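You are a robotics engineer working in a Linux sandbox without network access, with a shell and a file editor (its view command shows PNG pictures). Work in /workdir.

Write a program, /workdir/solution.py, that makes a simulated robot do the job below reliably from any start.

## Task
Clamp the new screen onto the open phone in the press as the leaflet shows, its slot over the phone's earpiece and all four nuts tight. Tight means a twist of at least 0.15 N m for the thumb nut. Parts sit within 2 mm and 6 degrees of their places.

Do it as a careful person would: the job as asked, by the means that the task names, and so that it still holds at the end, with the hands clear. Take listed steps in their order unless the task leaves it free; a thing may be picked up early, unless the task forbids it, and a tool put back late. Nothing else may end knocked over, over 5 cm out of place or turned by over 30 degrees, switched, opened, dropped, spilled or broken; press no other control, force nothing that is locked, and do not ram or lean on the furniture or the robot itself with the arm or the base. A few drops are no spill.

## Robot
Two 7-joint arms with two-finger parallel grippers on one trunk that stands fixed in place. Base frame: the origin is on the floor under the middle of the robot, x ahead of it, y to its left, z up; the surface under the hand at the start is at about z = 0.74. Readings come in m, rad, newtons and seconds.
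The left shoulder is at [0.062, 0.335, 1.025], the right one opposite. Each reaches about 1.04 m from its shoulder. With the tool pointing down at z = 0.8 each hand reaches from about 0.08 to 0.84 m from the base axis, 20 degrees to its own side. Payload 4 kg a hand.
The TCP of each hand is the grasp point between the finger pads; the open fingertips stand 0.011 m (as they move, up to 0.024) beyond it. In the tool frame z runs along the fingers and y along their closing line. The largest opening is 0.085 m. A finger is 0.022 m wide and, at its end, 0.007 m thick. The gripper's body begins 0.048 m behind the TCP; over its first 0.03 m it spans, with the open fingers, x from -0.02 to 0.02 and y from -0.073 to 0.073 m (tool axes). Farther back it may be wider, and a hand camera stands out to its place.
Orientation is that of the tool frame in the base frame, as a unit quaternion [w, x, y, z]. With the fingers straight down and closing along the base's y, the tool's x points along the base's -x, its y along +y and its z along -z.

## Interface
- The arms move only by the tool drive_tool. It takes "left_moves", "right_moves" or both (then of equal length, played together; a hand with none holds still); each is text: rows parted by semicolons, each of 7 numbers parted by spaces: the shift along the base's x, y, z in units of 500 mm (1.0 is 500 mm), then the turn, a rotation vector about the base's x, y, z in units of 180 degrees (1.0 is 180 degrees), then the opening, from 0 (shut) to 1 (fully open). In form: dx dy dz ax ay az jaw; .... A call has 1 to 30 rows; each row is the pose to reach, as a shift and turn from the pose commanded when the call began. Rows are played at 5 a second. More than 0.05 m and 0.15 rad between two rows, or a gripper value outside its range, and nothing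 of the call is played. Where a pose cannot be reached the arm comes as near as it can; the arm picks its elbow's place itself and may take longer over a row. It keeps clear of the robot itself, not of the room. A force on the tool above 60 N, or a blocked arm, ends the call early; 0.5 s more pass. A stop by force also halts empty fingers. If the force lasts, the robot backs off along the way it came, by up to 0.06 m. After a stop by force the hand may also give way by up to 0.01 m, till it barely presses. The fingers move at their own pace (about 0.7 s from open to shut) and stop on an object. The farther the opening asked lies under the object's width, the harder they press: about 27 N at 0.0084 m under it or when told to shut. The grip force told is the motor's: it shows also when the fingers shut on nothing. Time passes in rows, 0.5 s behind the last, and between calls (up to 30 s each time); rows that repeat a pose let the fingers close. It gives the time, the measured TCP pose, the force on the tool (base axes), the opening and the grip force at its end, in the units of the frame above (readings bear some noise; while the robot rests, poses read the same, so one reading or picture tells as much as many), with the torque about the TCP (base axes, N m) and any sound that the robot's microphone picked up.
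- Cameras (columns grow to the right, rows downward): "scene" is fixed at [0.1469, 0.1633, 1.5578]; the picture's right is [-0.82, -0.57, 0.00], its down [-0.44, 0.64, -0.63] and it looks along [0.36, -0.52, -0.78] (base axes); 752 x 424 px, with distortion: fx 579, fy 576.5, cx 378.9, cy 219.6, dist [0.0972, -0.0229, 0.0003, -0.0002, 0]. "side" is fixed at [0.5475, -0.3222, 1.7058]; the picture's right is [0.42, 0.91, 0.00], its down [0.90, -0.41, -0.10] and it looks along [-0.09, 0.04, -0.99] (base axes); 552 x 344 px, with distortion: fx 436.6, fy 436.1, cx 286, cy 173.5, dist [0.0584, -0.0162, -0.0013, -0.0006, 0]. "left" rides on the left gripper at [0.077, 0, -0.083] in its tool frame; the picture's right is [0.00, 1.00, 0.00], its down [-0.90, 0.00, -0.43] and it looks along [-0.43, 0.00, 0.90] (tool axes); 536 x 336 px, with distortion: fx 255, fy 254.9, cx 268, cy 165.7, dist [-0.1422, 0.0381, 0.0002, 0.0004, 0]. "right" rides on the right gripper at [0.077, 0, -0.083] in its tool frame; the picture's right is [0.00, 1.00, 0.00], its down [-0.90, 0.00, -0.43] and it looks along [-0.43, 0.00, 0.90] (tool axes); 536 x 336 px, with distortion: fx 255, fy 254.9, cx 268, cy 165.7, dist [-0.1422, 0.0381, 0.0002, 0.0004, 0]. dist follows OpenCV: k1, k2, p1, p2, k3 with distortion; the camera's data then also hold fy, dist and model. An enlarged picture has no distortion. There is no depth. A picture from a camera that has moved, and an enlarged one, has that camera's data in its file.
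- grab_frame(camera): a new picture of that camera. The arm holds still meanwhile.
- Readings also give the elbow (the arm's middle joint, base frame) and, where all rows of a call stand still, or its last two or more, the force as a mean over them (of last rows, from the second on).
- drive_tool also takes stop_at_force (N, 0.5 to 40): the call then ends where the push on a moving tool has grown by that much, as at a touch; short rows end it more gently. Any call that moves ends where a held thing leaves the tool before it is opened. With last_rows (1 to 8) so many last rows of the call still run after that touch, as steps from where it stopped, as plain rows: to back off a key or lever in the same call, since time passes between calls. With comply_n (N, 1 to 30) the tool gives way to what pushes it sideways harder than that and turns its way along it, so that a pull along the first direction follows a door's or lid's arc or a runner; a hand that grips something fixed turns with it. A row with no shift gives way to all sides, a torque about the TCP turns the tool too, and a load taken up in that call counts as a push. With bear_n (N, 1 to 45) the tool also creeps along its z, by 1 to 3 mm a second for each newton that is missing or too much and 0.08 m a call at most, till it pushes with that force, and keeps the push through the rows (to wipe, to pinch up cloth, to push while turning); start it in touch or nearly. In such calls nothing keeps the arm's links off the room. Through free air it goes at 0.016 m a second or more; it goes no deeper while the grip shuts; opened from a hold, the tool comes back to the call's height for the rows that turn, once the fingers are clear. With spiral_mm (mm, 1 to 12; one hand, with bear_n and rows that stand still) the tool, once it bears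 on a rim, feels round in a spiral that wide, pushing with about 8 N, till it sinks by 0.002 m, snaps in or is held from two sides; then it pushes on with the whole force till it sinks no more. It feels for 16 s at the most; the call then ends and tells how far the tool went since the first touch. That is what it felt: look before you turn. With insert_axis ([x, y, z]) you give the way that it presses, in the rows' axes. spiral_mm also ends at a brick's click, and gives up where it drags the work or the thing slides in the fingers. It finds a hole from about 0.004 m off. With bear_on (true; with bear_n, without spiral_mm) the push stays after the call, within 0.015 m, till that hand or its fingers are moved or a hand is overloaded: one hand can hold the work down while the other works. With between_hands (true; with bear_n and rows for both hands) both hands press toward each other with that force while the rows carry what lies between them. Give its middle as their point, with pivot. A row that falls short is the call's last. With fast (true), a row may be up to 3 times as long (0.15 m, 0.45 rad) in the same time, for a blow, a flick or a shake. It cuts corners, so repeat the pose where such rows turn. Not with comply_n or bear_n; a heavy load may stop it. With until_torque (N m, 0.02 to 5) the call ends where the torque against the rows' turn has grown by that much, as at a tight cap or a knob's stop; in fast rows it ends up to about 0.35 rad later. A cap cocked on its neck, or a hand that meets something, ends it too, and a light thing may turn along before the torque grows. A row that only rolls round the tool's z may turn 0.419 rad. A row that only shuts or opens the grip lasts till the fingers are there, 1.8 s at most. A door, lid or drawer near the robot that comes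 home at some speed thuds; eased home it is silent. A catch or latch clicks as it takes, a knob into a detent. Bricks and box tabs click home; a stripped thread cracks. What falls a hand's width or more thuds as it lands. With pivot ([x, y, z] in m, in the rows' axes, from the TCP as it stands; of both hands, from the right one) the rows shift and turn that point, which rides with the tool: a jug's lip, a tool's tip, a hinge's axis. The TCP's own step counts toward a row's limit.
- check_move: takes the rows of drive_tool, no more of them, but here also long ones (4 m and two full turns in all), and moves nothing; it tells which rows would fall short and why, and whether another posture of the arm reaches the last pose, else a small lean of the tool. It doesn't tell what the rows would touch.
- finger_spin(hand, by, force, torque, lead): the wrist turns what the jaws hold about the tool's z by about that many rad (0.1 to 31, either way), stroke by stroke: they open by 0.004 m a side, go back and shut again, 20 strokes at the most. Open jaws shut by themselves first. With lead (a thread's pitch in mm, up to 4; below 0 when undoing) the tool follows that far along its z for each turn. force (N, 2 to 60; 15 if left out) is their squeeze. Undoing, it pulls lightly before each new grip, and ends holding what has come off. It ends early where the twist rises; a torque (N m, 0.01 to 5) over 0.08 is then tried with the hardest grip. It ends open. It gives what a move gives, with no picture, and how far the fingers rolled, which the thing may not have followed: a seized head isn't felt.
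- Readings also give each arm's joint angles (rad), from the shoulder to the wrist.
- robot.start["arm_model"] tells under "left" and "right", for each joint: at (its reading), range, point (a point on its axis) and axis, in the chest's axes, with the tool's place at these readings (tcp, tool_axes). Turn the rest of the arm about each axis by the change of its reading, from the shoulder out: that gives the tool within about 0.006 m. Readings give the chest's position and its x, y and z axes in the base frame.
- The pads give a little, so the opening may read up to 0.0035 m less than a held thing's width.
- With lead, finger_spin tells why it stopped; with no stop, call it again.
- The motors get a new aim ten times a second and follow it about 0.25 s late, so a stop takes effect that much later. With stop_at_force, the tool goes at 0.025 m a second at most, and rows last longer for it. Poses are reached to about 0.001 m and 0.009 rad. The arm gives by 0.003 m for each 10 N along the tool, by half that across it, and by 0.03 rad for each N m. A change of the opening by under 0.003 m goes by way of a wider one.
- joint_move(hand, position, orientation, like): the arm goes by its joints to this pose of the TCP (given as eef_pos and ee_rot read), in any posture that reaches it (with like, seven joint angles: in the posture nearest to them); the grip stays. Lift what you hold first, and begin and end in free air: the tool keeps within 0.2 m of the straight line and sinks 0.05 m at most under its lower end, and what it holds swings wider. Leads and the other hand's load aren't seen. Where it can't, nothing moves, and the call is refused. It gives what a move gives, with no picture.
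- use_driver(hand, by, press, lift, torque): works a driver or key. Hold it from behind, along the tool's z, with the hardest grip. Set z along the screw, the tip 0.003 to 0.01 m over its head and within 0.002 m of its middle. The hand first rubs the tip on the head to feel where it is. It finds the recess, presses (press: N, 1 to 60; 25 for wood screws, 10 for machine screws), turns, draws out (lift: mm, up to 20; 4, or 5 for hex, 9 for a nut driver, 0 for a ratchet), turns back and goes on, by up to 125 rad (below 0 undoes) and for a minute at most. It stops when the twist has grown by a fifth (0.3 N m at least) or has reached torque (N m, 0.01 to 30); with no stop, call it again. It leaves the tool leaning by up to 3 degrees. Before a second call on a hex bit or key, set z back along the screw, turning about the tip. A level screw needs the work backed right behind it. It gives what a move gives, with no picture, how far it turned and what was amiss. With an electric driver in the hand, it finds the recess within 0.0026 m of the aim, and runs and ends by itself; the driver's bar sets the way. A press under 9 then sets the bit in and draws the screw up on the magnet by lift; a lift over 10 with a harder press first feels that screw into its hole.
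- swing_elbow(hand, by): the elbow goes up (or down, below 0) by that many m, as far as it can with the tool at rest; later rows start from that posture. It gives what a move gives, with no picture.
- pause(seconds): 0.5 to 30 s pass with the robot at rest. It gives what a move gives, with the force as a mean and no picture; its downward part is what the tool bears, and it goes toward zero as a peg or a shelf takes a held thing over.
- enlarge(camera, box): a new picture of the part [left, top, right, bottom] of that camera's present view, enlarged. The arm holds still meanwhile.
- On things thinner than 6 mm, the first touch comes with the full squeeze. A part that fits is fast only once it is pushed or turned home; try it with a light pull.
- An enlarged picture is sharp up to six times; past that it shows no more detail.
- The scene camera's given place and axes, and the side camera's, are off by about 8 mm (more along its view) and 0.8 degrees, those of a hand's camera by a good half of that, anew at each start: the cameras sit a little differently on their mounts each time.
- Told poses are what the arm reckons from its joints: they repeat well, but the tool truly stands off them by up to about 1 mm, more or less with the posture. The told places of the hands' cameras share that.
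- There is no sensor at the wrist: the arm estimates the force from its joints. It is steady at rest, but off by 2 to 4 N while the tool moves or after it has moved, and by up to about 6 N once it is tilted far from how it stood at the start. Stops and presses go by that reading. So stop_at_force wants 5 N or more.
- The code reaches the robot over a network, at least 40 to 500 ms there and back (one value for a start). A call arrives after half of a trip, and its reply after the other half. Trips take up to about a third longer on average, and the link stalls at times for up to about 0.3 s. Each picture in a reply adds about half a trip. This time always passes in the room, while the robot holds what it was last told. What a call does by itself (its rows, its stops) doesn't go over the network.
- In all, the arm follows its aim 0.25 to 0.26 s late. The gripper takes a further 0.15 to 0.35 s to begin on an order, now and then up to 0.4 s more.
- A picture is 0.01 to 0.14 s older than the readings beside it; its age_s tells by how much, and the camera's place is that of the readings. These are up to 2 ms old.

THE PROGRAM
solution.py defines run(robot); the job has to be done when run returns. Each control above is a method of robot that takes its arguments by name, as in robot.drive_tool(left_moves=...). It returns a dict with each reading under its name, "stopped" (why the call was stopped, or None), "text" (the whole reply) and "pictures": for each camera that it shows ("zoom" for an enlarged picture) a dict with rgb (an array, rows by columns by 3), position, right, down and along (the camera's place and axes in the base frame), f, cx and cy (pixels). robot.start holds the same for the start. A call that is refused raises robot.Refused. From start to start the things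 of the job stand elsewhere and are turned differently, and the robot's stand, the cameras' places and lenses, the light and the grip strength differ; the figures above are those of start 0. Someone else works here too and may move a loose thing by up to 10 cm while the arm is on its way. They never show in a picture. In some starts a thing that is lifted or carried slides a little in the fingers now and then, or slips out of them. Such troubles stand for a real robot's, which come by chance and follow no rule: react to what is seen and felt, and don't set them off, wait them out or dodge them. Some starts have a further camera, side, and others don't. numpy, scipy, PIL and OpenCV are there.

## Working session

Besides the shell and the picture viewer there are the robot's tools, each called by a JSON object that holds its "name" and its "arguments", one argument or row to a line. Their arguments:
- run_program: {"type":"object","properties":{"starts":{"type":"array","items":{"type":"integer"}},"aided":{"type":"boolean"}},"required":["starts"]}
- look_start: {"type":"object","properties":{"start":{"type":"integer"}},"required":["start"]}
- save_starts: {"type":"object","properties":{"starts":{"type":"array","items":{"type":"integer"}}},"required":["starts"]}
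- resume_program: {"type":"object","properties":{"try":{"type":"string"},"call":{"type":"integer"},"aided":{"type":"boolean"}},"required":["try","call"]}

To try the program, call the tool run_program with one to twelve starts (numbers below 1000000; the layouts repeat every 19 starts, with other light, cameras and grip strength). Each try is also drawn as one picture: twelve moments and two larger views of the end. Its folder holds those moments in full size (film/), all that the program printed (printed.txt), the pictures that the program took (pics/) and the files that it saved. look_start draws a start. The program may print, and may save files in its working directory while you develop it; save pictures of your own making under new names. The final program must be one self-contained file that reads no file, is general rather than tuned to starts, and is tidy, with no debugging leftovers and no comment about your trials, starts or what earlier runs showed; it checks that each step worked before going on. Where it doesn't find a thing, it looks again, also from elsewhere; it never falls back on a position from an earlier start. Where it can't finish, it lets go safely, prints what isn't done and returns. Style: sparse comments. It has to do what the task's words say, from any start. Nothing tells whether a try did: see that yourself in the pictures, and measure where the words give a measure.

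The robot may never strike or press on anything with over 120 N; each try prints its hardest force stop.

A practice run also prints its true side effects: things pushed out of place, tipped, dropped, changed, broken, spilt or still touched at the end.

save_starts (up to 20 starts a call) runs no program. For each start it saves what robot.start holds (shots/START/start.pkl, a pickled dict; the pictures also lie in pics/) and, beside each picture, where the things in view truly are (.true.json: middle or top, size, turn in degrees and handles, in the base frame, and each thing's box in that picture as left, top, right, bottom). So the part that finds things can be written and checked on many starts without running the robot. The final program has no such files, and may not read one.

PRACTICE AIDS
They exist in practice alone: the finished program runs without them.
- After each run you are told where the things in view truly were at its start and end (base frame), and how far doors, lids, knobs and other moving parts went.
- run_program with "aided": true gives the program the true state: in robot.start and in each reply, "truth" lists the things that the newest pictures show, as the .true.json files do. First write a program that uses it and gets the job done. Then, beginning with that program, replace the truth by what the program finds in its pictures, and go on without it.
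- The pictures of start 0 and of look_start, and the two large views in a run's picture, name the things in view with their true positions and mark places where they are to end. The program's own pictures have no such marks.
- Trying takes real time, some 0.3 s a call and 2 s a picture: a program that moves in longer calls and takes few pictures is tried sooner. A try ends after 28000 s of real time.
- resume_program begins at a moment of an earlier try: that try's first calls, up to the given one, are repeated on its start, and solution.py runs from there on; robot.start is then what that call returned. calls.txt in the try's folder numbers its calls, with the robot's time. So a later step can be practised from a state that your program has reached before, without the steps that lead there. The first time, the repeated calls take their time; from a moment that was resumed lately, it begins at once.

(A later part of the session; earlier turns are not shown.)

```bash
cd /workdir; ls w | tail -50; wc -l src/*; cat src/h_job.py
```

```text
sol030.py
sol033.py
sol044.py
src033
src041
src044
st.sh
sub.py
sum.py
t1.py
t10.py
t11.py
t12.py
t13.py
t14.py
t15.py
t16.py
t17.py
t18.py
t19.py
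t2.py
t20.py
t21.py
t22.py
t23.py
t24.py
t25.py
t26.py
t27.py
t28.py
t29.py
t3.py
t30.py
t4.py
t5.py
t6.py
t7.py
t8.py
t9.py
truth.py
vis0.py
x1.py
x2.py
x3.py
x4.py
x5.py
x6.py
x7.py
x8.py
x9.py
   81 src/a_base.py
   69 src/b_view.py
  283 src/c_models.py
  198 src/d_find.py
  235 src/e_arm.py
   85 src/f_setup.py
  238 src/g_grasp.py
  593 src/h_job.py
 1782 total


PHONE_LEVEL, SCREEN_LEVEL, RIM_LEVEL, BAR_LEVEL, NUT_LEVEL = np.array([4, 11, 12.6, 13.1, 31]) * MM
GAZES = [(0.0, -0.04), (0.0, 0.16), (-0.12, 0.16), (-0.12, -0.04),
         (-0.06, -0.12), (-0.17, 0.06), (-0.06, 0.28), (0.04, 0.06), (-0.06, 0.06)]
SPOTS = [(x, y) for x in np.arange(-0.16, 0.06, 0.03) for y in np.arange(-0.02, 0.23, 0.03) if x < -0.11 or y > 0.09]
PROPS = [pose((0, y, STUD_TOP), (side * roll, 0, 0))
         for y, side, roll in itertools.product((-STUD_Y, STUD_Y), (-1, 1), (0.35, 0.62, 0.9, 1.15))]
SLIDES = list(itertools.product((0, 0.13, -0.13, 0.28, -0.28), (0, 6), (0, 6, -6, 13, -13)))
SQUEEZE, PITCH, TWIST = 8.5 * MM, 1 * MM, 0.22


class Part:
    def __init__(self, kind, T, view=None, askew=False):
        self.kind, self.T, self.view, self.askew = kind, T, view, askew

    def distance(self, T):
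        return np.linalg.norm((self.T - T)[:2, 3])

    def coincides(self, other, view):
        """Whether both lie at one place, or on one line of sight."""
        a, b = (apply(part.T, (0, 0, self.kind.face)) - view.T[:3, 3] for part in (self, other))
        return min(self.distance(other.T), np.linalg.norm(a * b[2] / a[2] - b)) < 0.8 * self.kind.width


def resting_planes(kind, stray):
    """The forms that a part may show, each with a plane in the press frame that it may lie on."""
    if not stray:
        return [(kind, pose(kind.rest * UP))]
    fallen = {NUT: [ON_EDGE], BAR: [STRIP_UP, ON_SIDE]}.get(kind, [])
    return ([(kind, pose(level * UP)) for level in (-0.012, 0.0, 0.013, 0.025)]
            + [(form, pose(level * UP)) for form in fallen for level in (-0.012, 0.0, 0.013)[:1 + 2 * (kind is BAR)]]
            + [(kind, plane) for plane in PROPS if not fallen])


def squared(kind, hold):
    """A part's pose in the tool frame once the pads have centred it and turned it flush."""
    across = np.array([0, np.sign(hold[1, 1]) if kind.period else 1, 0])
    up = unit(hold[:3, 2] * (1, 0, 1))
    T = pose(hold[:3, 3] * (1, 0, 1))
    T[:3, :3] = np.c_[np.cross(across, up), across, up]
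    return T


def mismatch(kind, T, goal):
    """How far a corner of a part at T lies sideways from where it would at the goal."""
    return np.abs(kind.corners(inv(goal) @ T) - kind.corners(np.eye(4)))[:, :2].max()


class Job:
    def __init__(self, arm, bench):
        self.arm, self.bench = arm, bench
        self.loose, self.fitted, self.missed, self.shoved = [], [], [], []
        self.homes, self.patience = {}, 3
        self.held = self.hold = None

    def wanted(self, kind):
        return kind.count - sum(part.kind is kind for part in self.fitted)

    def known(self, kind):
        return [part for part in self.loose if part.kind.name == kind.name]

    def misses(self, part):
        """How often a part of this kind was fetched from there in vain."""
        return sum(other.kind.name == part.kind.name and part.distance(other.T) < 0.012 for other in self.missed)

    def lacks(self, kind):
        return sum(self.misses(part) < self.patience for part in self.known(kind)) < self.wanted(kind)

    def notice(self, view, middle=(-0.08, 0.08), span=(0.22, 0.33), strays=()):
        """Updates the loose parts from a view, keeping what it doesn't show. Strays may lie in any way."""
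        plate = self.bench.frame[2, 3]
        supports = [(PRESS, self.bench.frame)] + [(part.kind, part.T) for part in self.fitted]
        for kind in filter(self.wanted, PARTS):
            guesses = [(part.kind, part.T, True) for part in self.known(kind)]
            for form, plane in resting_planes(kind, kind in strays):
                at, half = ((0, 0), (0.14, 0.07)) if tilt_of(plane) else (middle, span)
                chart = Map(view, self.bench.frame @ plane @ pose(form.face * UP), np.subtract(at, half),
                            np.add(at, half), 1.5 * MM)
                guesses += [(form, T, False) for score, T in match(chart, form, kind.count + 2) if score > 0.35]
            rated = [(*recognise(view, form, T, plate, supports, expected), form) for form, T, expected in guesses]
            seen = [Part(form, T, view) for sure, T, form in sorted(rated, key=lambda found: -found[0])
                    if sure > 0.42 and self.bench.clearance(T[:3, 3]) > -0.01]
            fitted, kept = [part for part in self.fitted if part.kind is kind], []
            for part in seen + self.known(kind):
                if not any(part.coincides(other, view) for other in fitted + kept):
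                    kept.append(part)
            if len(kept) > self.wanted(kind):
                kept = [p for p in kept if p in seen or not view.sees(view.project(kind.corners(p.T))).all()]
            self.loose = [part for part in self.loose if part.kind.name != kind.name] + kept
            log("  notice", kind.name, len(kept), sorted([round(float(r[0]), 2) for r in rated if r[0]])[::-1][:6], *[tag(p.kind) + show(inv(self.bench.frame) @ p.T) for p in kept if p.view is view])

    def search(self, kinds, near=None):
        """Looks from one place after another until all parts of these kinds are known."""
        points = [self.bench.at(x, y, 0)[:3, 3] for x, y in GAZES]
        self.rise(0.07)
        for turn, point in itertools.product((0, 0.7), ([] if near is None else [near]) + points):
            missing = list(filter(self.lacks, kinds))
            if not missing:
                break
            if gaze(self.arm, point, 0.29 - 0.1 * turn, yaw_of(self.bench.frame) + np.pi + turn):
                self.notice(self.arm.look(), strays=missing if turn or near is not None else ())
        else:
            self.patience *= 3

    def obstacles(self, but=None):
        tops = [apply(part.T, part.kind.tops) for part in self.loose + self.fitted if part is not but]
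        rails = [apply(T, RAILS) for kind, T in self.homes.items() if kind is not PHONE]
        return np.vstack([apply(self.bench.frame, PRESS.tops)] + tops + rails)

    @property
    def ceiling(self):
        """The height over the plate at which things are carried."""
        return self.obstacles()[:, 2].max() - self.bench.frame[2, 3] + CARRY - STUD_TOP

    def rise(self, height=0.0):
        """Lifts the fingertips and their load to that height over the plate, and to the ceiling at least."""
        lack = self.bench.frame[2, 3] + max(height, self.ceiling) - self.arm.lowest
        return lack < 0.001 or self.arm.go(raised(self.arm.aim, lack), 0.01)

    def hover(self, T):
        """Brings the hand over T at the ceiling's height."""
        hull = np.vstack([hand_hull(self.arm.opening), self.arm.load])
        over = raised(T, self.bench.frame[2, 3] + self.ceiling - apply(T, hull)[:, 2].min())
        self.rise()
        return self.arm.travel(self.arm.within_reach(over, over[:3, 3], FULL_REACH - 0.0005))

    def plan(self, part, place):
        return plan_grasp(self.arm, part.kind, part.T, self.obstacles(part), place)

    def look_again(self, part):
        """The part as the hand's camera sees it now, or None if it is gone from there."""
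        view = self.arm.look()
        self.notice(view, apply(inv(self.bench.frame), part.T[:3, 3])[:2], (0.17, 0.17))
        seen = [other for other in self.known(part.kind) if other.view is view]
        found = min(seen, key=lambda other: other.distance(part.T), default=None)
        if found is not None and found.kind in (PAD, SCREEN):
            found.T = levelled(found.kind, fit_tilted(found.kind, view, found.T)[0])
        return found

    def forget(self, part):
        self.loose = [other for other in self.loose if other is not part]

    def approach(self, part, place):
        """Hovers over a part until it is seen to lie under the hand. Gives the part and its grasp, or None."""
        arm = self.arm
        grasp = self.plan(part, place)
        for _ in range(4):
            self.rise()
            there = grasp and arm.set_jaw(grasp.opening) and arm.travel(raised(part.T @ grasp.tool, HOVER))
            if not there:
                there = gaze(arm, part.T[:3, 3], 0.18, yaw_of(self.bench.frame) + np.pi)
            found = self.look_again(part) if there else None
            self.forget(part)
            if found is None:
                self.missed += [part] * 2
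                return None
            part, grasp = found, self.plan(found, place)
            log(" grasp", grasp and grasp.cost, grasp and grasp.tool, grasp and grasp.opening)
            if grasp is None or self.misses(part) % 3 == 2 and (grasp.cost > 3 or self.misses(part) > 2):
                self.make_room(part, place)
                return None
            change = inv(arm.aim) @ raised(part.T @ grasp.tool, HOVER)
            if np.linalg.norm(change[:3, 3]) < 0.025 and np.linalg.norm(rotvec(change)) < 0.3:
                return part, grasp
        return None

    def make_room(self, part, place):
        """Pushes or drags a part that can't be gripped where it lies."""
        arm, failed = self.arm, [shift for T, shift in self.shoved if part.distance(T) < 0.006]
        shove = plan_shove(arm, part.kind, part.T, self.obstacles(part), place, failed)
        log(" push", shove and shove[0], shove and inv(self.bench.frame) @ shove[1], shove and shove[2] @ self.bench.frame[:3, :3], shove and shove[3])
        if shove is None:
            return
        _, start, shift, drag = shove
        self.shoved.append((part.T, shift))
        arm.set_jaw(0.001)
        if arm.travel(raised(start, HOVER)) and arm.go(raised(start, 0.012), 0.005, stop_at_force=8):
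            arm.settle(arm.aim)
            if arm.feel_down(0.012 + 0.012 * drag, 7) == drag:
                arm.go(raised(arm.aim, -0.0015 * drag))
                arm.go(pose(shift) @ arm.aim, 0.002, stop_at_force=12 + 6 * drag)
                log(" shoved", arm.reply["stopped"], inv(self.bench.frame) @ arm.tool, arm.read("contact_force"))
                arm.go(pose(0.003 * (UP if drag else -unit(shift))) @ arm.aim)
        self.forget(part)

    def inspect(self, part, grasp):
        """Lowers the open fingers to just above a part and looks. Gives the part as seen from there, or None."""
        arm, kind, G, opening = self.arm, part.kind, grasp.tool, grasp.opening
        target = part.T @ G
        above = kind.size[2] + 0.005 - apply(G, hand_hull(kind.width)[:4])[:, 2].min()
        arm.jaw = opening
        if not (arm.go(raised(target, HOVER)) and arm.go(raised(target, above), 0.005, stop_at_force=10)):
            return None
        view = arm.look(kind.corners(part.T, 0.008))
        self.forget(part)
        agree, kind, T = identify(view, kind, part.T)
        log(" low look", agree, T is not None and inv(self.bench.frame) @ T, tag(kind))
        keep(view, kind or NUT, T if kind else part.T)
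        if agree < 0.5:
            return None
        seen = Part(kind, levelled(kind, T), view, kind in DISC and tilt_of(T) > 0.12)
        if not kind.period:
            seen.T = flat(*seen.T[:3, 3], yaw_of(part.T))
        return seen

    def pick(self, part, grasp):
        """Takes the part under the fingers and lifts it. True if it is then seen to sit square in the hand."""
        arm, kind, G, opening = self.arm, part.kind, grasp.tool, grasp.opening
        above = kind.size[2] + 0.003 - apply(G, hand_hull(kind.width)[:4])[:, 2].min()
        arm.jaw = opening
        arm.settle(raised(part.T @ G, above), 0.02)
        if arm.feel_down(above, 7):
            log(" touched", arm.tips - part.T[2, 3])
            if arm.tips > part.T[2, 3] + max(0.75 * kind.size[2] - 0.001, 0.001):
                return False
            arm.go(raised(arm.aim, fingertip(kind.width) - fingertip(opening) + 0.0003))
        arm.set_jaw(kind.width - SQUEEZE, 2)
        log(" closed", arm.opening, arm.read("grasp_force"), inv(arm.tool) @ part.T)
        askew = kind in FLATS and abs(G[2, 1]) > 0.05
        self.held, self.hold = part, inv(arm.tool) @ part.T if askew else squared(kind, inv(arm.tool) @ part.T)
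        square = self.see_hold(search=False) or askew or kind is NUT or kind in RIGHTED
        if not square or abs(arm.opening - kind.width + 0.001) > 0.0035:
            self.let_go(opening)
            return False
        arm.load = kind.corners(self.hold)
        start, height = arm.aim, max(0.012, self.bench.frame[2, 3] + self.ceiling - arm.lowest)
        arm.drive([raised(start, up) for up in np.r_[np.arange(0.002, 0.011, 0.002), np.linspace(0.01, height, 8)[1:]]])
        return not (askew or part.askew) and self.see_hold()

    def tip(self, part):
        """Swings a fallen part toward upright. False if there is no room for that where it lies."""
        arm, kind = self.arm, part.kind
        plan = plan_tip(arm, kind, part.T, self.obstacles())
        log(" tip", plan and inv(self.bench.frame) @ plan[0][0], plan and inv(self.bench.frame) @ plan[0][-1])
        if plan is None:
            return False
        poses, after = plan
        self.rise(0.055)
        arm.set_jaw(kind.width + 0.008)
        if arm.travel(raised(poses[0], HOVER)) and arm.go(raised(poses[0], 0.006), 0.005, stop_at_force=10):
            arm.settle(arm.aim)
            if arm.feel_down(0.006, 7):
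                arm.go(raised(arm.aim, 0.001))
            arm.set_jaw(kind.width - SQUEEZE, 2)
            log(" tip grip", arm.opening, arm.read("grasp_force"), inv(poses[0]) @ arm.tool)
            swung = arm.drive([raised(arm.aim, 0.004), raised(arm.aim, 0.008)] + poses[1:])
            if swung:
                arm.feel_down(0.0125, 6)
                arm.go(raised(arm.aim, 0.0003))
                part = Part(RIGHTED[kind], after)
            log(" tip end", arm.reply["stopped"], arm.opening, inv(poses[-1]) @ arm.tool, arm.read("joint angles"))
            arm.set_jaw(kind.width + 0.008, 2)
            arm.go(arm.aim @ pose(-RETREAT * swung * UP), 0.004)
        self.loose.append(part)
        return True

    def let_go(self, opening=None):
        self.arm.set_jaw(opening or self.held.kind.width + 0.007, 2)
        self.held, self.arm.load = None, np.zeros((0, 3))

    def see_hold(self, view=None, search=True):
        """Finds the held part in the hand anew. False if it is gone or isn't seen."""
        arm, kind = self.arm, self.held.kind
        if not arm.grips:
            log(" lost")
            return False
        view = view or arm.look(kind.corners(arm.tool @ self.hold, 0.012))
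        best = 0.0, None
        for tip, drop, slide in SLIDES if search else SLIDES[:1]:
< truncated lines 331-364 >
...:
        """Sets down what the hand holds on a free spot, or else where it was taken from."""
        arm, part = self.arm, self.held
        if arm.grips:
            spot = self.free_spot()
            log(" spot", spot is not None and inv(self.bench.frame) @ spot)
            part = Part(part.kind, part.T if spot is None else spot)
            level = part.T @ inv(self.hold)
            if not (feasible(arm, level, arm.opening) and self.hover(level)) and arm.grips:
                self.rise()
                arm.go(pose((part.T - arm.tool @ self.hold)[:3, 3] * (1, 1, 0)) @ arm.aim)
        if arm.grips:
            arm.feel_down(arm.lowest - TABLE + 0.004, 7, 0.003)
            self.loose.append(part)
        self.let_go()

    def put(self, place, entry, floor):
        """Brings the held part to its place and lets go once it is down there.

        It may meet something from the height entry on, and the fingertips come to rest at the height floor.
        """
        arm, bench, kind = self.arm, self.bench, self.held.kind
        place = best_turn(arm, kind, self.hold, place)
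        if place is None or not self.hover(place @ inv(self.hold)) or not arm.grips:
            return False
        view = arm.look(np.vstack([PRESS.corners(bench.frame), kind.corners(arm.tool @ self.hold)]))
        press, agree = fit(PRESS, [view], bench.frame, (1, 1, 0.05, 0.02, 0.02, 0.3), (1.5, 1, 0.6))
        log(" local press", agree, inv(bench.frame) @ press)
        if agree > 0.2 and kind is not SCREEN:
            place = press @ inv(bench.frame) @ place
        over, fresh, tries = entry + 0.003 - bench.height(place), True, 0
        while tries < 5 and self.see_hold(view):
            target, view = place @ inv(self.hold), None
            if cramped(arm, kind, target) or tilt_of(inv(arm.aim) @ target) > 0.35:
                return False
            tries += 0.5
            if fresh or mismatch(kind, arm.tool @ self.hold, place) > (0.6 + 0.2 * tries) * MM:
                arm.go(raised(target, max(over, arm.aim[2, 3] - target[2, 3])))
                arm.go(raised(target, over), 0.005, stop_at_force=10)
                arm.settle(raised(target, over), kind.size[0] / 2)
                fresh = False
                continue
            arm.feel_down(arm.aim[2, 3] - target[2, 3] + 0.003, 7)
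            gap = min((arm.tool @ self.hold - place)[2, 3], arm.tips - bench.frame[2, 3] - floor)
            log(" down", arm.reply["stopped"] is not None, (arm.tool @ self.hold - place)[2, 3], arm.tips - bench.frame[2, 3], inv(place) @ arm.tool @ self.hold, arm.read("contact_force"))
            if gap < 1.6 * MM and arm.grips:
                if kind is SCREEN:
                    # The phone's rim deflects the fingertips while the screen still hangs above it.
                    arm.settle(raised(target, (arm.aim - target)[2, 3] + 0.0008), kind.size[0] / 2)
                    log(" recentred", inv(place) @ arm.tool @ self.hold)
                else:
                    arm.go(raised(arm.aim, 0.0002))
                self.let_go()
                return True
            arm.go(raised(arm.aim, target[2, 3] + over - arm.aim[2, 3]), 0.005)
            fresh = True
        return False

    def confirm(self, kind, place, guess=None):
        """The part, if it is seen at its place; the screen may still ride on the phone's rim."""
        arm = self.arm
        slack = np.array((12, 12, 4) if kind is SCREEN else (1.5, 1.5, 2)) * MM
        for turn in (None, 0.0, 1.2):
            self.rise(0.055)
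            if turn is None and np.linalg.norm((arm.tool - place)[:2, 3]) > 0.03:
                continue
            if turn is not None and not gaze(arm, place[:3, 3], 0.17, yaw_of(self.bench.frame) + np.pi + turn):
                continue
            view = arm.look(kind.corners(place, 0.012))
            T, agree = refit(kind, view, place if guess is None else guess, (2, 2, 1.5, 0.5, 1, 2))
            off = inv(place) @ T
            log(" seated", agree, off)
            keep(view, kind, T)
            square = tilt_of(off) < 0.04 and abs(yaw_of(off)) < 0.25
            if agree > (0.4 if kind in (BAR, NUT) else 0.62) and square and (np.abs(off[:3, 3]) < slack).all():
                return Part(kind, T, view)
        return None

    def fetch(self, part, place):
        """One go at a part. True if it is then in the hand, fit to be put in its place."""
        part, grasp = self.approach(part, place) or (None, None)
        seen = part and self.inspect(part, grasp)
        if not seen or seen.kind in RIGHTED and self.tip(seen):
            return False
        if seen.kind is not part.kind or seen.kind in RIGHTED or np.abs(seen.T - part.T)[2].max() > 0.004:
            grasp = self.plan(seen, place)
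        turn = np.linalg.norm(rotvec(inv(self.arm.aim) @ seen.T @ grasp.tool)) if grasp else np.inf
        if part.distance(seen.T) > 0.004 or turn > 0.55 or (seen.kind is ON_EDGE) != (part.kind is ON_EDGE):
            self.loose.append(seen)
            return False
        return self.pick(seen, grasp) and grasp.final

    def install(self, kind, place, entry, floor=0.0):
        """Fetches a part of this kind and puts it in its place, as often as it takes."""
        last, self.patience = None, 3
        for _ in range(20):
            log("install", kind.name, self.arm.reply["t"])
            if last is not None or not self.known(kind):
                self.search([kind], last)
            if not self.known(kind):
                raise Trouble("the %s is nowhere to be seen" % kind.name)
            part = min(self.known(kind), key=lambda p: (self.misses(p) // 3, self.bench.height(p.T) < kind.rest + 0.008,
                                                        p.kind is kind, (self.plan(p, place) or [np.inf])[0]))
            # A part that was dropped or nudged may have come to lie at its place.
            landed = last is not None and part.distance(place) < (15 if kind is SCREEN else 3) * MM
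            done = landed and self.confirm(kind, place, part.T if kind is SCREEN else None)
            if not done:
                placed = self.fetch(part, place) and self.put(place, entry, floor)
                let_go = placed or self.held is not None and not self.arm.grips
                last = self.arm.tool[:3, 3] * (1, 1, 0) + TABLE * UP if let_go else part.T[:3, 3]
                if not let_go:
                    self.missed.append(part)
                if self.held is not None:
                    self.put_back()
                done = let_go and self.confirm(kind, place)
            if done:
                self.forget(part)
                self.fitted.append(done)
                return done
            self.rise(0.055)
        raise Trouble("the %s could not be put in its place" % kind.name)

    def stand_over(self, x, y, height, yaw, opening):
        """Hovers over a point of the press, leaning only if it must. Gives the pose with the fingertips there."""
        T = self.bench.at(x, y, height + fingertip(opening), yaw) @ DOWN
        T = pose(T[:3, 3], rotvec(self.arm.within_reach(raised(T, 0.005), T[:3, 3], FULL_REACH - 0.001)))
        self.rise()
        self.arm.set_jaw(opening)
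        if not (self.hover(T) or self.rise(0.09) and self.hover(T)):
            raise Trouble("the arm has no way to the press")
        return T

    def probe(self, x, y, expected, opening=0.012):
        """The height over the plate of what the fingertips feel at a point."""
        arm = self.arm
        T = self.stand_over(x, y, expected, np.pi, opening)
        if not arm.go(raised(T, 0.003), 0.005, stop_at_force=6) or arm.feel_down(0.01, 6, 0.8 * MM):
            return arm.tips - self.bench.frame[2, 3]
        return -np.inf

    def seat(self, screen, place):
        """Slides the screen with the fingertips. True once it is felt to lie down inside the phone's rim."""
        arm, top = self.arm, SCREEN_LEVEL + SCREEN.size[2]
        for radius in (0, 1.5 * MM, 2.5 * MM, 1.5 * MM, 3 * MM, None):
            x, y, _ = apply(inv(self.bench.frame), (screen.T + place)[:3, 3] / 2)
            height = self.probe(x, y, top + 0.001, 0.022)
            log(" screen top", height)
            if abs(height - top) < 0.55 * MM and screen.distance(place) < 2 * MM:
                return True
            if radius is None or not -0.001 < height - top < 0.004:
                break
            pressed, error = raised(arm.aim, -0.0025), (place - screen.T)[:3, 3] * (1, 1, 0)
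            centred = flat(*pressed[:3, 3] + error, yaw_of(inv(screen.T) @ place)) @ pose(turn=rotvec(pressed))
            circles = [flat(radius * np.cos(a), radius * np.sin(a), 0) @ centred for a in np.linspace(0, 4 * np.pi, 20)]
            log(" drag", error, radius)
            arm.go(pressed, MM)
            arm.go(pose(unit(error) * MM) @ centred, MM, hold=2)
            if radius:
                arm.drive(circles + [centred] * 2)
            screen = self.confirm(SCREEN, place)
            if screen is None:
                break
        return False

    def take_back(self, part):
        """Counts a part as loose again."""
        self.fitted.remove(part)
        self.loose.append(part)

    def lay_screen(self, phone):
        place = flat(*phone.T[:2, 3], self.bench.frame[2, 3] + SCREEN_LEVEL, yaw_of(phone.T))
        for _ in range(3):
            screen = self.install(SCREEN, place, RIM_LEVEL + 0.0025, RIM_LEVEL)
            if self.seat(screen, place):
                return
            self.take_back(screen)
        raise Trouble("the screen won't lie down in the phone")

    def spin(self, stud, top, angle, **options):
        """Screws a nut down by an angle; its top is at that height. Gives how far it went if the twist stopped it."""
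        arm = self.arm
        yaw = arm.heading(self.bench.at(*stud, 0)[:3, 3]) - yaw_of(self.bench.frame) + np.pi + 1.1
        T = self.stand_over(*stud, top, yaw, NUT.width + 0.008)
        for _ in range(3):
            arm.settle(raised(T, 0.003))
            if not arm.feel_down(0.013, 8, 0.002) or arm.tips - self.bench.frame[2, 3] < top - 0.006:
                break
            arm.go(raised(arm.aim, 0.008))
        else:
            raise Trouble("the fingers won't go round a nut")
        arm.reply = arm.robot.finger_spin(hand=arm.side, by=float(angle), lead=PITCH / MM, **options)
        arm.aim, arm.jaw = arm.tool, arm.opening
        log(" spin", angle, options, arm.reply["stopped"], arm.reply["fingers rolled"], arm.tips - self.bench.frame[2, 3])
        return arm.reply["fingers rolled"] if "twist" in (arm.reply["stopped"] or "") else np.inf

    def run_down(self, stud, bar_top):
        """Screws a nut down till it almost meets the bar, which so stays level. Gives its top's height."""
        top = NUT_LEVEL + NUT.size[2]
        for turn in range(8):
            top = self.probe(*stud, top)
            log(" nut top", top, self.arm.reply["t"])
            gap = top - NUT.size[2] - bar_top
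            if gap < 0.7 * MM or turn > 1 and top > NUT_LEVEL + NUT.size[2] - 0.5 * MM:
                break
            advance = min(2.4 * PITCH, gap - 0.3 * MM)
            self.spin(stud, top, advance / PITCH * 2 * np.pi)
            top -= advance / 2
        return top

    def fasten(self, stud, bar_top):
        """Sets a nut on a stud and runs it down, anew if it doesn't take the thread. Gives its top's height."""
        for _ in range(3):
            nut = self.install(NUT, self.bench.at(*stud, NUT_LEVEL), STUD_TOP)
            top = self.run_down(stud, bar_top) if not QUICK else bar_top + NUT.size[2]
            if abs(top - NUT.size[2] - bar_top) < MM:
                nut.T = self.bench.at(*stud, top - NUT.size[2]) if not QUICK else nut.T
                return top
            if bar_top + NUT.size[2] < top < NUT_LEVEL + NUT.size[2] - MM:
                break
            self.take_back(nut)
        raise Trouble("a nut won't run down its stud")

    def tighten(self, tops):
        """Goes round the nuts until each resists the twist, and again, since one nut shifts the others' load."""
        for repeat in range(3):
            rolls = {}
            for stud in list(tops) * 6:
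                if rolls.get(stud, np.inf) == np.inf:
                    rolls[stud] = self.spin(stud, tops[stud], 2.5, torque=TWIST)
            if max(rolls.values()) == np.inf:
                raise Trouble("a nut won't tighten")
            if repeat and max(rolls.values()) < 0.6:
                break

    def do(self, steps):
        """Works through the leaflet, striking each step off the list once it is checked."""
        bench = self.bench
        self.search(PARTS)
        self.homes = {part.kind: part.T for part in self.loose if part.kind in FLATS}
        self.install(PAD, bench.at(0, 0, 0), GUIDE_TOP)
        steps.pop(0)
        phone = self.install(PHONE, bench.at(0, 0, PHONE_LEVEL), GUIDE_TOP)
        steps.pop(0)
        self.lay_screen(phone)
        steps.pop(0)
        bar_tops = {}
        for x in (STUD_X, -STUD_X):
            self.install(BAR, bench.at(x, 0, BAR_LEVEL, np.pi / 2), STUD_TOP, BAR_LEVEL)
            bar_tops[x] = self.probe(x, 0, BAR_LEVEL + BAR.size[2])
            log("bar top", bar_tops[x])
            if abs(bar_tops[x] - BAR_LEVEL - BAR.size[2]) > 1.5 * MM:
                raise Trouble("a bar doesn't lie on the screen")
        steps.pop(0)
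        x, y = max(itertools.product((STUD_X, -STUD_X), (STUD_Y, -STUD_Y)),
                   key=lambda stud: self.arm.stretch(bench.at(*stud, 0) @ DOWN))
        tops = {stud: self.fasten(stud, bar_tops[stud[0]]) for stud in ((x, y), (-x, -y), (x, -y), (-x, y))}
        steps.pop(0)
        self.tighten(tops) if not QUICK else None
        steps.pop(0)

    def leave(self):
        """Sets down whatever the hand holds and takes it clear."""
        if self.held is not None:
            self.put_back()
        self.rise(0.08)
        gaze(self.arm, self.bench.at(-0.06, 0, 0)[:3, 3], 0.3, yaw_of(self.bench.frame) + np.pi)


def run(robot):
    steps = ["pad into the press", "phone onto the pad", "screen into the phone", "bars onto the studs",
             "nuts onto the studs", "nuts tightened"]
    job = None
    try:
        arms = [Arm(robot, side) for side in ("left", "right")]
        bench = Bench(find_press(robot, arms))
        arm, idle = sorted(arms, key=lambda a: np.linalg.norm(a.shoulder - bench.at(0, 0.02, 0)[:3, 3]))
        park(idle, arm, bench)
        arm.bench = bench
        job = Job(arm, bench)
        calibrate(arm, bench)
        job.do(steps)
    except (Trouble, robot.Refused) as trouble:
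        log(_tb.format_exc())
        print("Stopped: %s." % trouble)
    try:
        if job is not None:
            job.leave()
    except robot.Refused as refusal:
        print("The hand could not be taken clear: %s." % refusal)
    print("Not done: %s." % ", ".join(steps) if steps else "The screen is clamped.")
```

```bash
cd /workdir; cat src/g_grasp.py; sed -n 262,305p src/h_job.py
```

```text
HOVER, CARRY, RETREAT = 0.065, 0.045, 0.03
STEEP = 0.4
END_SHIFTS = np.outer((0, 22, 30, 38, 44, 49), (MM, -MM)).ravel()[1:]
LEANS = sorted(itertools.product((0, 3, -3, 6, -6, 10, -10, 15, -15, 20, -20, 25, -25, 30, -30, 35, -35),
                                 (0, 2, -2, 5, -5, 10, -10)), key=lambda lean: abs(lean[0]) + 3 * abs(lean[1]))

# tool is the tool's pose in the part's frame. A grasp that isn't final only serves to set the part down elsewhere.
Grasp = namedtuple("Grasp", "cost tool opening final")


def grip_pose(kind, yaw, pitch, roll, height, shift):
    """The tool in the part's frame, with the fingertips' lowest corner that high over its underside."""
    pitch, roll = np.radians((pitch, roll))
    G = pose(turn=(0, pitch, 0)) @ pose(turn=(roll, 0, 0)) @ DOWN
    tips = apply(G, hand_hull(kind.width)[:4])
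    corner = np.sign(pitch) * max(0, 0.011 - (kind.size[2] - height) / (3 * abs(np.tan(pitch)) + 1e-9)) * np.cos(pitch)
    G[:3, 3] = shift - tips[:, 0].mean() - corner, -tips[:, 1].mean(), height - tips[:, 2].min()
    return flat(0, 0, 0, yaw) @ G


def finger_room(points, tool, width, margin):
    """How far each finger can stand off a part of that width before it meets one of the points."""
    x, y, z = apply(inv(tool), points).T
    height = fingertip(width) - z
    near = (height > 0) & (np.abs(x) < np.interp(height, (0.022, 0.028), (0.011, 0.019)) + margin)
    thickness = np.interp(height, (0.003, 0.01, 0.022, 0.03, 0.06), (0.0075, 0.0125, 0.014, 0.028, 0.031))
    room = np.abs(y) - thickness - width / 2
    return np.array([room[near & (side * y > width / 2 - 0.003)].min(initial=0.02) for side in (-1, 1)])


def strain(arm, T):
    """What it costs to hold the tool at T: a stretched or folded arm, a wrist far from its middle."""
    roll = (yaw_of(T) - arm.heading(T[:3, 3])) % (2 * np.pi) - np.pi
    stretch = arm.stretch(T)
    if not LEAST_REACH < stretch < FULL_REACH:
        return np.inf
    return 200 * max(0, stretch - REACH + 0.008, LEAST_REACH + 0.015 - stretch) + 0.15 * roll ** 2


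def turns(kind, place):
    """The poses that count as the same place."""
    return [place @ flat(0, 0, 0, yaw) for yaw in np.arange(0, 6.28, kind.period or np.pi / 6)]


def feasible(arm, T, opening):
    """Whether the hand has room at T, with its body above the studs' height."""
    joints = arm.posture(T)
    body = apply(T, hand_hull(opening)[8:])[:, 2].min() - arm.bench.frame[2, 3]
    return joints is not None and body > STUD_TOP + 0.002 and arm.margins(joints, opening)[0] > -0.002


def cramped(arm, kind, tool):
    """Whether the fingers that hold a part there lack room between the press's guides and studs."""
    posts = apply(arm.bench.frame, PRESS.tops[PRESS.tops[:, 2] > 0.001])
    return kind not in DISC and finger_room(posts, tool, kind.width, 0).min() < 0.003


def best_turn(arm, kind, hold, place):
    """The place, turned so that the hand can best bring a part there that it holds at hold; or None."""
    options = sorted(turns(kind, place), key=lambda P: strain(arm, raised(P @ inv(hold), 0.03)))
    return next((P for P in options if not cramped(arm, kind, P @ inv(hold))
                 and feasible(arm, P @ inv(hold), kind.width + 0.006)
                 and arm.posture(raised(P @ inv(hold), CARRY - arm.bench.height(P))) is not None), None)


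def cheapest_grasp(arm, kind, T, obstacles, place, shifts):
    """The cheapest grasp of a part at T that also serves at its place, or None."""
    obstacles = obstacles[np.linalg.norm(obstacles[:, :2] - T[:2, 3], axis=1) < 0.1]
    options = []
    for yaw in np.arange(0, 6.28, np.pi if kind.period else np.pi / 12):
        leans = []
        for pitch, roll in LEANS:
            if (kind.width + 0.015) * abs(np.sin(np.radians(roll))) < 0.65 * (kind.size[2] - kind.grips[0]):
                G = grip_pose(kind, yaw, pitch, roll, kind.grips[0], 0)
                clearance = arm.bench.clearance(apply(T @ G, hand_hull(kind.width + 0.008))).min()
                cost = (0.1 * abs(pitch) + 0.3 * abs(roll) + 200 * max(0, 0.006 - clearance)
                        + max(strain(arm, raised(T @ G, up)) for up in (0, HOVER))
                        + min(strain(arm, raised(P @ G, 0.03)) for P in turns(kind, place)[::1 + 2 * (not kind.period)])
                        + 0.2 * np.linalg.norm(rotvec(T @ G @ inv(arm.aim))))
                leans.append((cost, pitch, roll))
            if len(leans) > 4 and min(leans)[0] < 0.1 * abs(pitch) + 0.3 * abs(roll):
                break
        for (cost, pitch, roll), height, shift in itertools.product(sorted(leans)[:3], kind.grips, shifts):
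            G = grip_pose(kind, yaw, pitch, roll, height, shift)
            room, wide = (finger_room(obstacles, T @ G, kind.width, margin) for margin in (0.8 * MM, 3 * MM))
            if room.min() > 1.2 * MM and cost < np.inf:
                gaps = np.minimum(room / 2, 4 * MM)
                gaps = np.minimum(gaps, gaps.min() + 3 * MM)
                cost += (500 * np.maximum(0, 7 * MM - room).sum() + 150 * np.clip(7 * MM - wide, 0, 7 * MM).sum()
                         + 500 * (height - kind.grips[0]) + 2 * abs(shift) / shifts.max())
                options.append((cost, G @ pose((0, (gaps[1] - gaps[0]) / 2, 0)), kind.width + gaps.sum()))
    for cost, G, opening in sorted(options, key=lambda option: option[0])[:60]:
        if (feasible(arm, T @ G, opening) and arm.posture(raised(T @ G, HOVER)) is not None
                and best_turn(arm, kind, inv(G), place) is not None):
            return Grasp(cost, G, opening, kind in PARTS)
    return None


def plan_grasp(arm, kind, T, obstacles, place):
    """A grasp that serves to put a part in its place, or else one that just lifts a flat part out; or None."""
    roll, grasp = np.arcsin(T[2, 1]), None
    if abs(roll) < min(0.28, 50 * kind.size[2]):
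        grasp = cheapest_grasp(arm, kind, T, obstacles, T if kind in RIGHTED else place, kind.shifts)
    if grasp is None and kind in FLATS and abs(roll) < 0.3:
        # The hand leans less than the part, so that the lower finger gets down to the lower edge.
        edge = pose((0, -np.sign(roll) * kind.width / 2, 0))
        flatter = edge @ pose(turn=(np.clip(roll, -0.08, 0.08) - roll, 0, 0)) @ inv(edge)
        grasp = cheapest_grasp(arm, kind, T @ flatter, obstacles, T @ flatter, END_SHIFTS)
        grasp = grasp and Grasp(grasp.cost + 10, flatter @ grasp.tool, grasp.opening, False)
    return grasp


def fingers_at(arm, tips):
    """The tool's pose with the shut fingers' tips there, leaning as far as the reach needs."""
    tool = arm.within_reach(raised(tips @ DOWN, fingertip(0) + HOVER), tips[:3, 3] + HOVER * UP)
    return raised(tool, tips[2, 3] - apply(tool, hand_hull(0)[:4])[:, 2].min())


def laid_flat(kind, T):
    """A part's pose once it has slid off what it leans on; a steep one may come to lie at any height."""
    height = kind.corners(T)[:, 2].min() if kind in FLATS and tilt_of(T) < STEEP else T[2, 3]
    return flat(*T[:2, 3], height, np.arctan2(T[1, 0], T[0, 0]))


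def pushes(arm, kind, T, length):
    """Ways to push a part that far with shut fingers: the tool at the start, its shift and the part's pose after."""
    level, lowest = laid_flat(kind, T), kind.corners(T)[:, 2].min()
    for side, slant, flip in itertools.product(range(4), (0, 0.55, -0.55), (0, np.pi)):
        half, facing = kind.size[side % 2] / 2, flat(0, 0, 0, side * np.pi / 2)
        edge = pose(apply(T @ facing, (-half, 0, 0)), rotvec(level @ facing))
        # A steep part would topple onto its face if pushed at its upper edge.
        if edge[2, 3] - T[2, 3] > 0.75 * half:
            continue
        along, aside = length * np.cos(slant), length * np.sin(slant)
        # The pushed side follows the fingers while the far side trails.
        after = edge @ flat(along, aside, 0, -np.arctan2(aside, 2 * half) * (half > 0.02)) @ inv(edge) @ level
        for deeper in {0, min(0.008, round(edge[2, 3] - lowest, 3))}:
            tips = edge @ flat(-0.015, 0, max(0.001, kind.size[2] - 0.005) - deeper, flip)
            yield fingers_at(arm, tips), edge[:3, :3] @ (along + 0.004, aside, 0), after


def drags(arm, kind, T, length):
    """Ways to drag a flat part that far by its top, given like pushes. Dragged lengthwise, it keeps its tilt."""
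    if kind not in FLATS or tilt_of(T) > STEEP:
        return
    level, upper = laid_flat(kind, T), np.sign(T[2, 1]) * (abs(T[2, 1]) > 0.08)
    for along, eighths in itertools.product((0, -0.025, 0.025, -0.042, 0.042), range(8)):
        shift = length * (level @ flat(0, 0, 0, eighths * np.pi / 4))[:3, 0]
        aside, after = (0.02 * upper, level) if eighths % 4 else (-0.006 * upper, T)
        tips = flat(*apply(T, (along, aside, kind.size[2])), yaw_of(T))
        starts = [fingers_at(arm, tips @ flat(0, 0, 0, flip)) for flip in (0, np.pi)]
        yield min(starts, key=lambda start: strain(arm, start)), shift, pose(shift) @ after


def plan_shove(arm, kind, T, obstacles, place, failed):
    """The push or drag after which a part is best gripped, or else lies freest; unlike the shifts that failed.

    Gives (cost, tool at its start, shift, whether it is a drag) or None.
    """
    options, inset = [], min(0.003, arm.bench.inset(kind.corners(T)))
    for length, ways in itertools.product((0.025, 0.05, 0.012, 0.08), (pushes, drags)):
        for start, shift, after in ways(arm, kind, T, length):
            way = [pose(shift * t) @ start for t in np.linspace(0, 1, 2 + int(length / 0.02))]
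            if (arm.bench.inset(kind.corners(after)) > inset - MM
                    and all(unit(shift) @ unit(other) < 0.95 for other in failed)
                    and min(finger_room(obstacles, P, 0, 2 * MM).min() for P in way) > MM
                    and all(feasible(arm, P, MM) for P in way + [raised(start, HOVER)])):
                gap = kind.gaps(after, obstacles[apply(inv(after), obstacles)[:, 2] > 3 * MM]).min(initial=1.0)
                grasp = gap > -2 * MM and plan_grasp(arm, kind, after, obstacles, place)
                cost = grasp.cost if grasp else 60 - 1000 * min(gap, 0.01)
                cost += strain(arm, start) + 100 * (start[2, 3] - T[2, 3])
                cost += (1 + 100 * abs(np.cross(unit(shift), (start - T)[:3, 3])[2])) * (ways is drags)
                options.append((cost, start, shift, ways is drags))
        if ways is drags and any(option[0] < 40 for option in options):
            break
    return min(options, key=lambda option: option[0], default=None)


def nut_swings(kind, T):
    """Ways to swing a fallen nut a quarter turn toward upright: the tool's poses, and the nut's after them."""
    disc = DISC[kind]
    ways = [(np.pi, -1), (0, 1)] if kind is ON_EDGE else itertools.product(np.arange(12) * np.pi / 6, (-1, 1))
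    for yaw, sense in ways:
        middle, pitches = T @ flat(0, 0, disc, yaw), np.radians(4 + sense * np.linspace(-45, 45, 16))
        slope = abs(pitches[0])
        # The pads take the disc near their lowest corner, which just clears the mat.
        offset = np.sign(pitches[0]) * (0.011 - (disc - 0.0005 - 0.002 * np.cos(slope)) / np.sin(slope))
        grip = DOWN @ pose((offset, 0, 0.002 - fingertip(kind.width)))
        poses = [middle @ pose(turn=(0, pitch, 0)) @ grip for pitch in pitches]
        yield poses[:1] + [raised(P, 0.02 - disc) for P in poses[1:]], middle @ flat(0, 0, -disc, np.pi * (sense < 0))


def bar_swings(kind, T):
    """Ways to swing a fallen bar, end over end or sideways, until it topples onto its strip."""
    for half in (0, np.pi):
        if kind is STRIP_UP:
            start, grip = T @ flat(0, 0, 0, half), grip_pose(kind, 0, 50, 0, MM, 0.018)
            turn, drift = (0, -103, 0), (-0.03, 0, 0)
        else:
            start, grip = T, grip_pose(kind, half, 0, 0, 0.0125, 0)
            turn, drift = (42, 0, 0), (0, -0.008, 0)
        bars = [start @ pose(turn=np.radians(turn) * t) for t in np.linspace(0, 1, 16)]
        bars[1:] = [raised(P, T[2, 3] + 0.006 - kind.corners(P)[:, 2].min()) for P in bars[1:]]
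        yield [P @ grip for P in bars], start @ pose(drift)


def room_to_swing(arm, poses, opening, obstacles):
    """Whether arm and hand can pass through these poses and draw back; the hand may be low over the mat alone."""
    hull, end = hand_hull(opening), [raised(poses[-1], -0.008) @ pose(-back * UP) for back in (0, RETREAT)]
    faces, way = ConvexHull(hull).equations, poses[:-1:5] + end
    _, y, z = np.vstack([apply(inv(arm.bench.frame) @ P, hull) for P in way]).T
    if not band(y[z < 0.012], -0.065, arm.bench.left + 0.02).all():
        return False
    if any((apply(inv(P), obstacles[::3]) @ faces[:, :3].T + faces[:, 3]).max(1).min() < 0.006 for P in way):
        return False
    joints = arm.posture(raised(poses[0], HOVER))
    for P in poses + end:
        joints = arm.follow(joints, P) if arm.allows(joints) else None
        if joints is None or arm.margins(joints, opening)[0] < 0.01:
            return False
    return True


def plan_tip(arm, kind, T, obstacles):
    """Tool poses that swing a fallen part toward upright, and its pose after that; or None."""
    if kind in DISC:
        swings = nut_swings(kind, T)
    else:
        T = flat(*T[:2, 3], arm.bench.frame[2, 3] + kind.rest, yaw_of(T))
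        swings = [(poses, after) for poses, after in bar_swings(kind, T) if arm.bench.inset(BAR.corners(after)) > 0
                  and min(BAR.gaps(P, obstacles).min() for P in (T, after)) > 0.004]
    rated = [(max(strain(arm, P) for P in poses[::5]), poses, after) for poses, after in swings]
    for cost, poses, after in sorted(rated, key=lambda option: option[0]):
        if cost < np.inf and room_to_swing(arm, poses, kind.width + 0.008, obstacles):
            return poses, after
    return None
    def see_hold(self, view=None, search=True):
        """Finds the held part in the hand anew. False if it is gone or isn't seen."""
        arm, kind = self.arm, self.held.kind
        if not arm.grips:
            log(" lost")
            return False
        view = view or arm.look(kind.corners(arm.tool @ self.hold, 0.012))
        best = 0.0, None
        for tip, drop, slide in SLIDES if search else SLIDES[:1]:
            guess = view.tool @ self.hold @ pose((slide * MM, 0, -drop * MM), (0, tip, 0))
            best = max(best, refit(kind, view, guess, (4, 1, 1.5, 0.5, 2, 1.5))[::-1], key=lambda found: found[0])
            if best[0] > 0.7:
                break
        log(" hold", best[0], best[0] and inv(view.tool) @ best[1], best[0] and inv(view.tool @ self.hold) @ best[1])
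        keep(view, kind, best[1] if best[0] else view.tool @ self.hold)
        if best[0] > 0.45:
            self.hold = inv(view.tool) @ best[1]
            arm.load = kind.corners(self.hold)
        return best[0] > 0.45

    def free_spot(self):
        """A place for the part in the hand, with room to turn it over if it needs that; or None."""
        arm, kind, obstacles = self.arm, self.held.kind, self.obstacles()
        if kind in FLATS:
            home = self.homes.get(kind)
            free = home is not None and kind.gaps(home, obstacles[obstacles[:, 2] > home[2, 3] + 0.002]).min() > 0.003
            return home if free else None
        grip, spots = inv(self.hold), [self.bench.at(x, y, kind.rest) for x, y in SPOTS]
        spots.sort(key=lambda T: (self.misses(Part(kind, T)), abs(arm.stretch(T @ DOWN) - 0.55)))
        for slack, spot in itertools.product((0.004, 0.001), spots):
            options = sorted((spot @ flat(0, 0, 0, yaw) for yaw in np.arange(24) * np.pi / 12),
                             key=lambda T: strain(arm, T @ grip))
            for T in options[:24 if kind.period else 2]:
                nearby = [T @ flat(x, y, 0, 8 * y) for x, y in itertools.product((-slack, slack), repeat=2)]
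                if (kind.gaps(T, obstacles).min() > slack + (0.016 if kind in PARTS else 0.008)
                        and self.bench.inset(kind.corners(T)) > slack
                        and (kind in PARTS or all(plan_tip(arm, kind, P, obstacles) for P in nearby))
                        and feasible(arm, T @ grip, arm.opening)
                        and finger_room(obstacles, T @ grip, kind.width, 3 * MM).min() > 0.008):
                    return T
        return None

    def put_back(self):
        """Sets down what the hand holds on a free spot, or else where it was taken from."""
```

```bash
cd /workdir; cat w/final.py; cat w/t28.py
```

```text
import re,glob,ast
s=''.join(open(f).read() for f in sorted(glob.glob('/workdir/src/[a-z]_*.py')))
s=re.sub(r'(?m)^ *(log|keep)\(.*\n','',s)
s=re.sub(r' if not QUICK else .*','',s)
ast.parse(s); assert 'QUICK' not in s and '_tb' not in s
open('/workdir/solution.py','w').write(s); L=s.split('\n'); print(len(L),'lines; long:',[i+1 for i,l in enumerate(L) if len(l)>120])
__name__='x'; exec(open('/workdir/w/t23.py').read())
FIT=lambda b:[Part(PAD,b.at(0,0,0)),Part(PHONE,b.at(0,0,PHONE_LEVEL))]
for run,ns in (('044_start143',(145,149)),('044_start143',(163,166)),('044_start143',(180,183)),('041_start132',(32,35)),('043_start132',(118,120))):
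    s=int(run.split('start')[1]); arm=armof(run if s==143 else '032_start132'); b=arm.bench; job=Job(arm,b); job.fitted=FIT(b)
    job.homes={k:T for k,T in truth_parts(s%19) if k in FLATS}
    L=log; log=lambda *a:None
    for n in ns:
        v=vw(run,n,arm) if s==143 else viewof(run,n,arm); job.notice(v,strays=[SCREEN]*(n==ns[0] and n<150))
    log=L
    p=job.known(SCREEN)[0]; t=time.time(); T,a=fit_tilted(SCREEN,v,p.T); print(run,ns,show(inv(b.frame)@p.T),'->',round(a,2),show(inv(b.frame)@T),round(time.time()-t,1)); p.T=levelled(SCREEN,T)
    place=b.at(0,0,SCREEN_LEVEL); t=time.time(); g=job.plan(p,place); t1=time.time()
    print('   grasp',g and (round(g[0],1),show(g[1]),round(g[2],4),show(inv(b.frame)@p.T@g[1])),round(t1-t,1))
    pu=plan_shove(arm,p.kind,p.T,job.obstacles(p),place,[]); print('   push',pu and (round(pu[0],1),show(inv(b.frame)@pu[1]),b.frame[:3,:3].T@pu[2]*1000,pu[3]),round(time.time()-t1,1))
```

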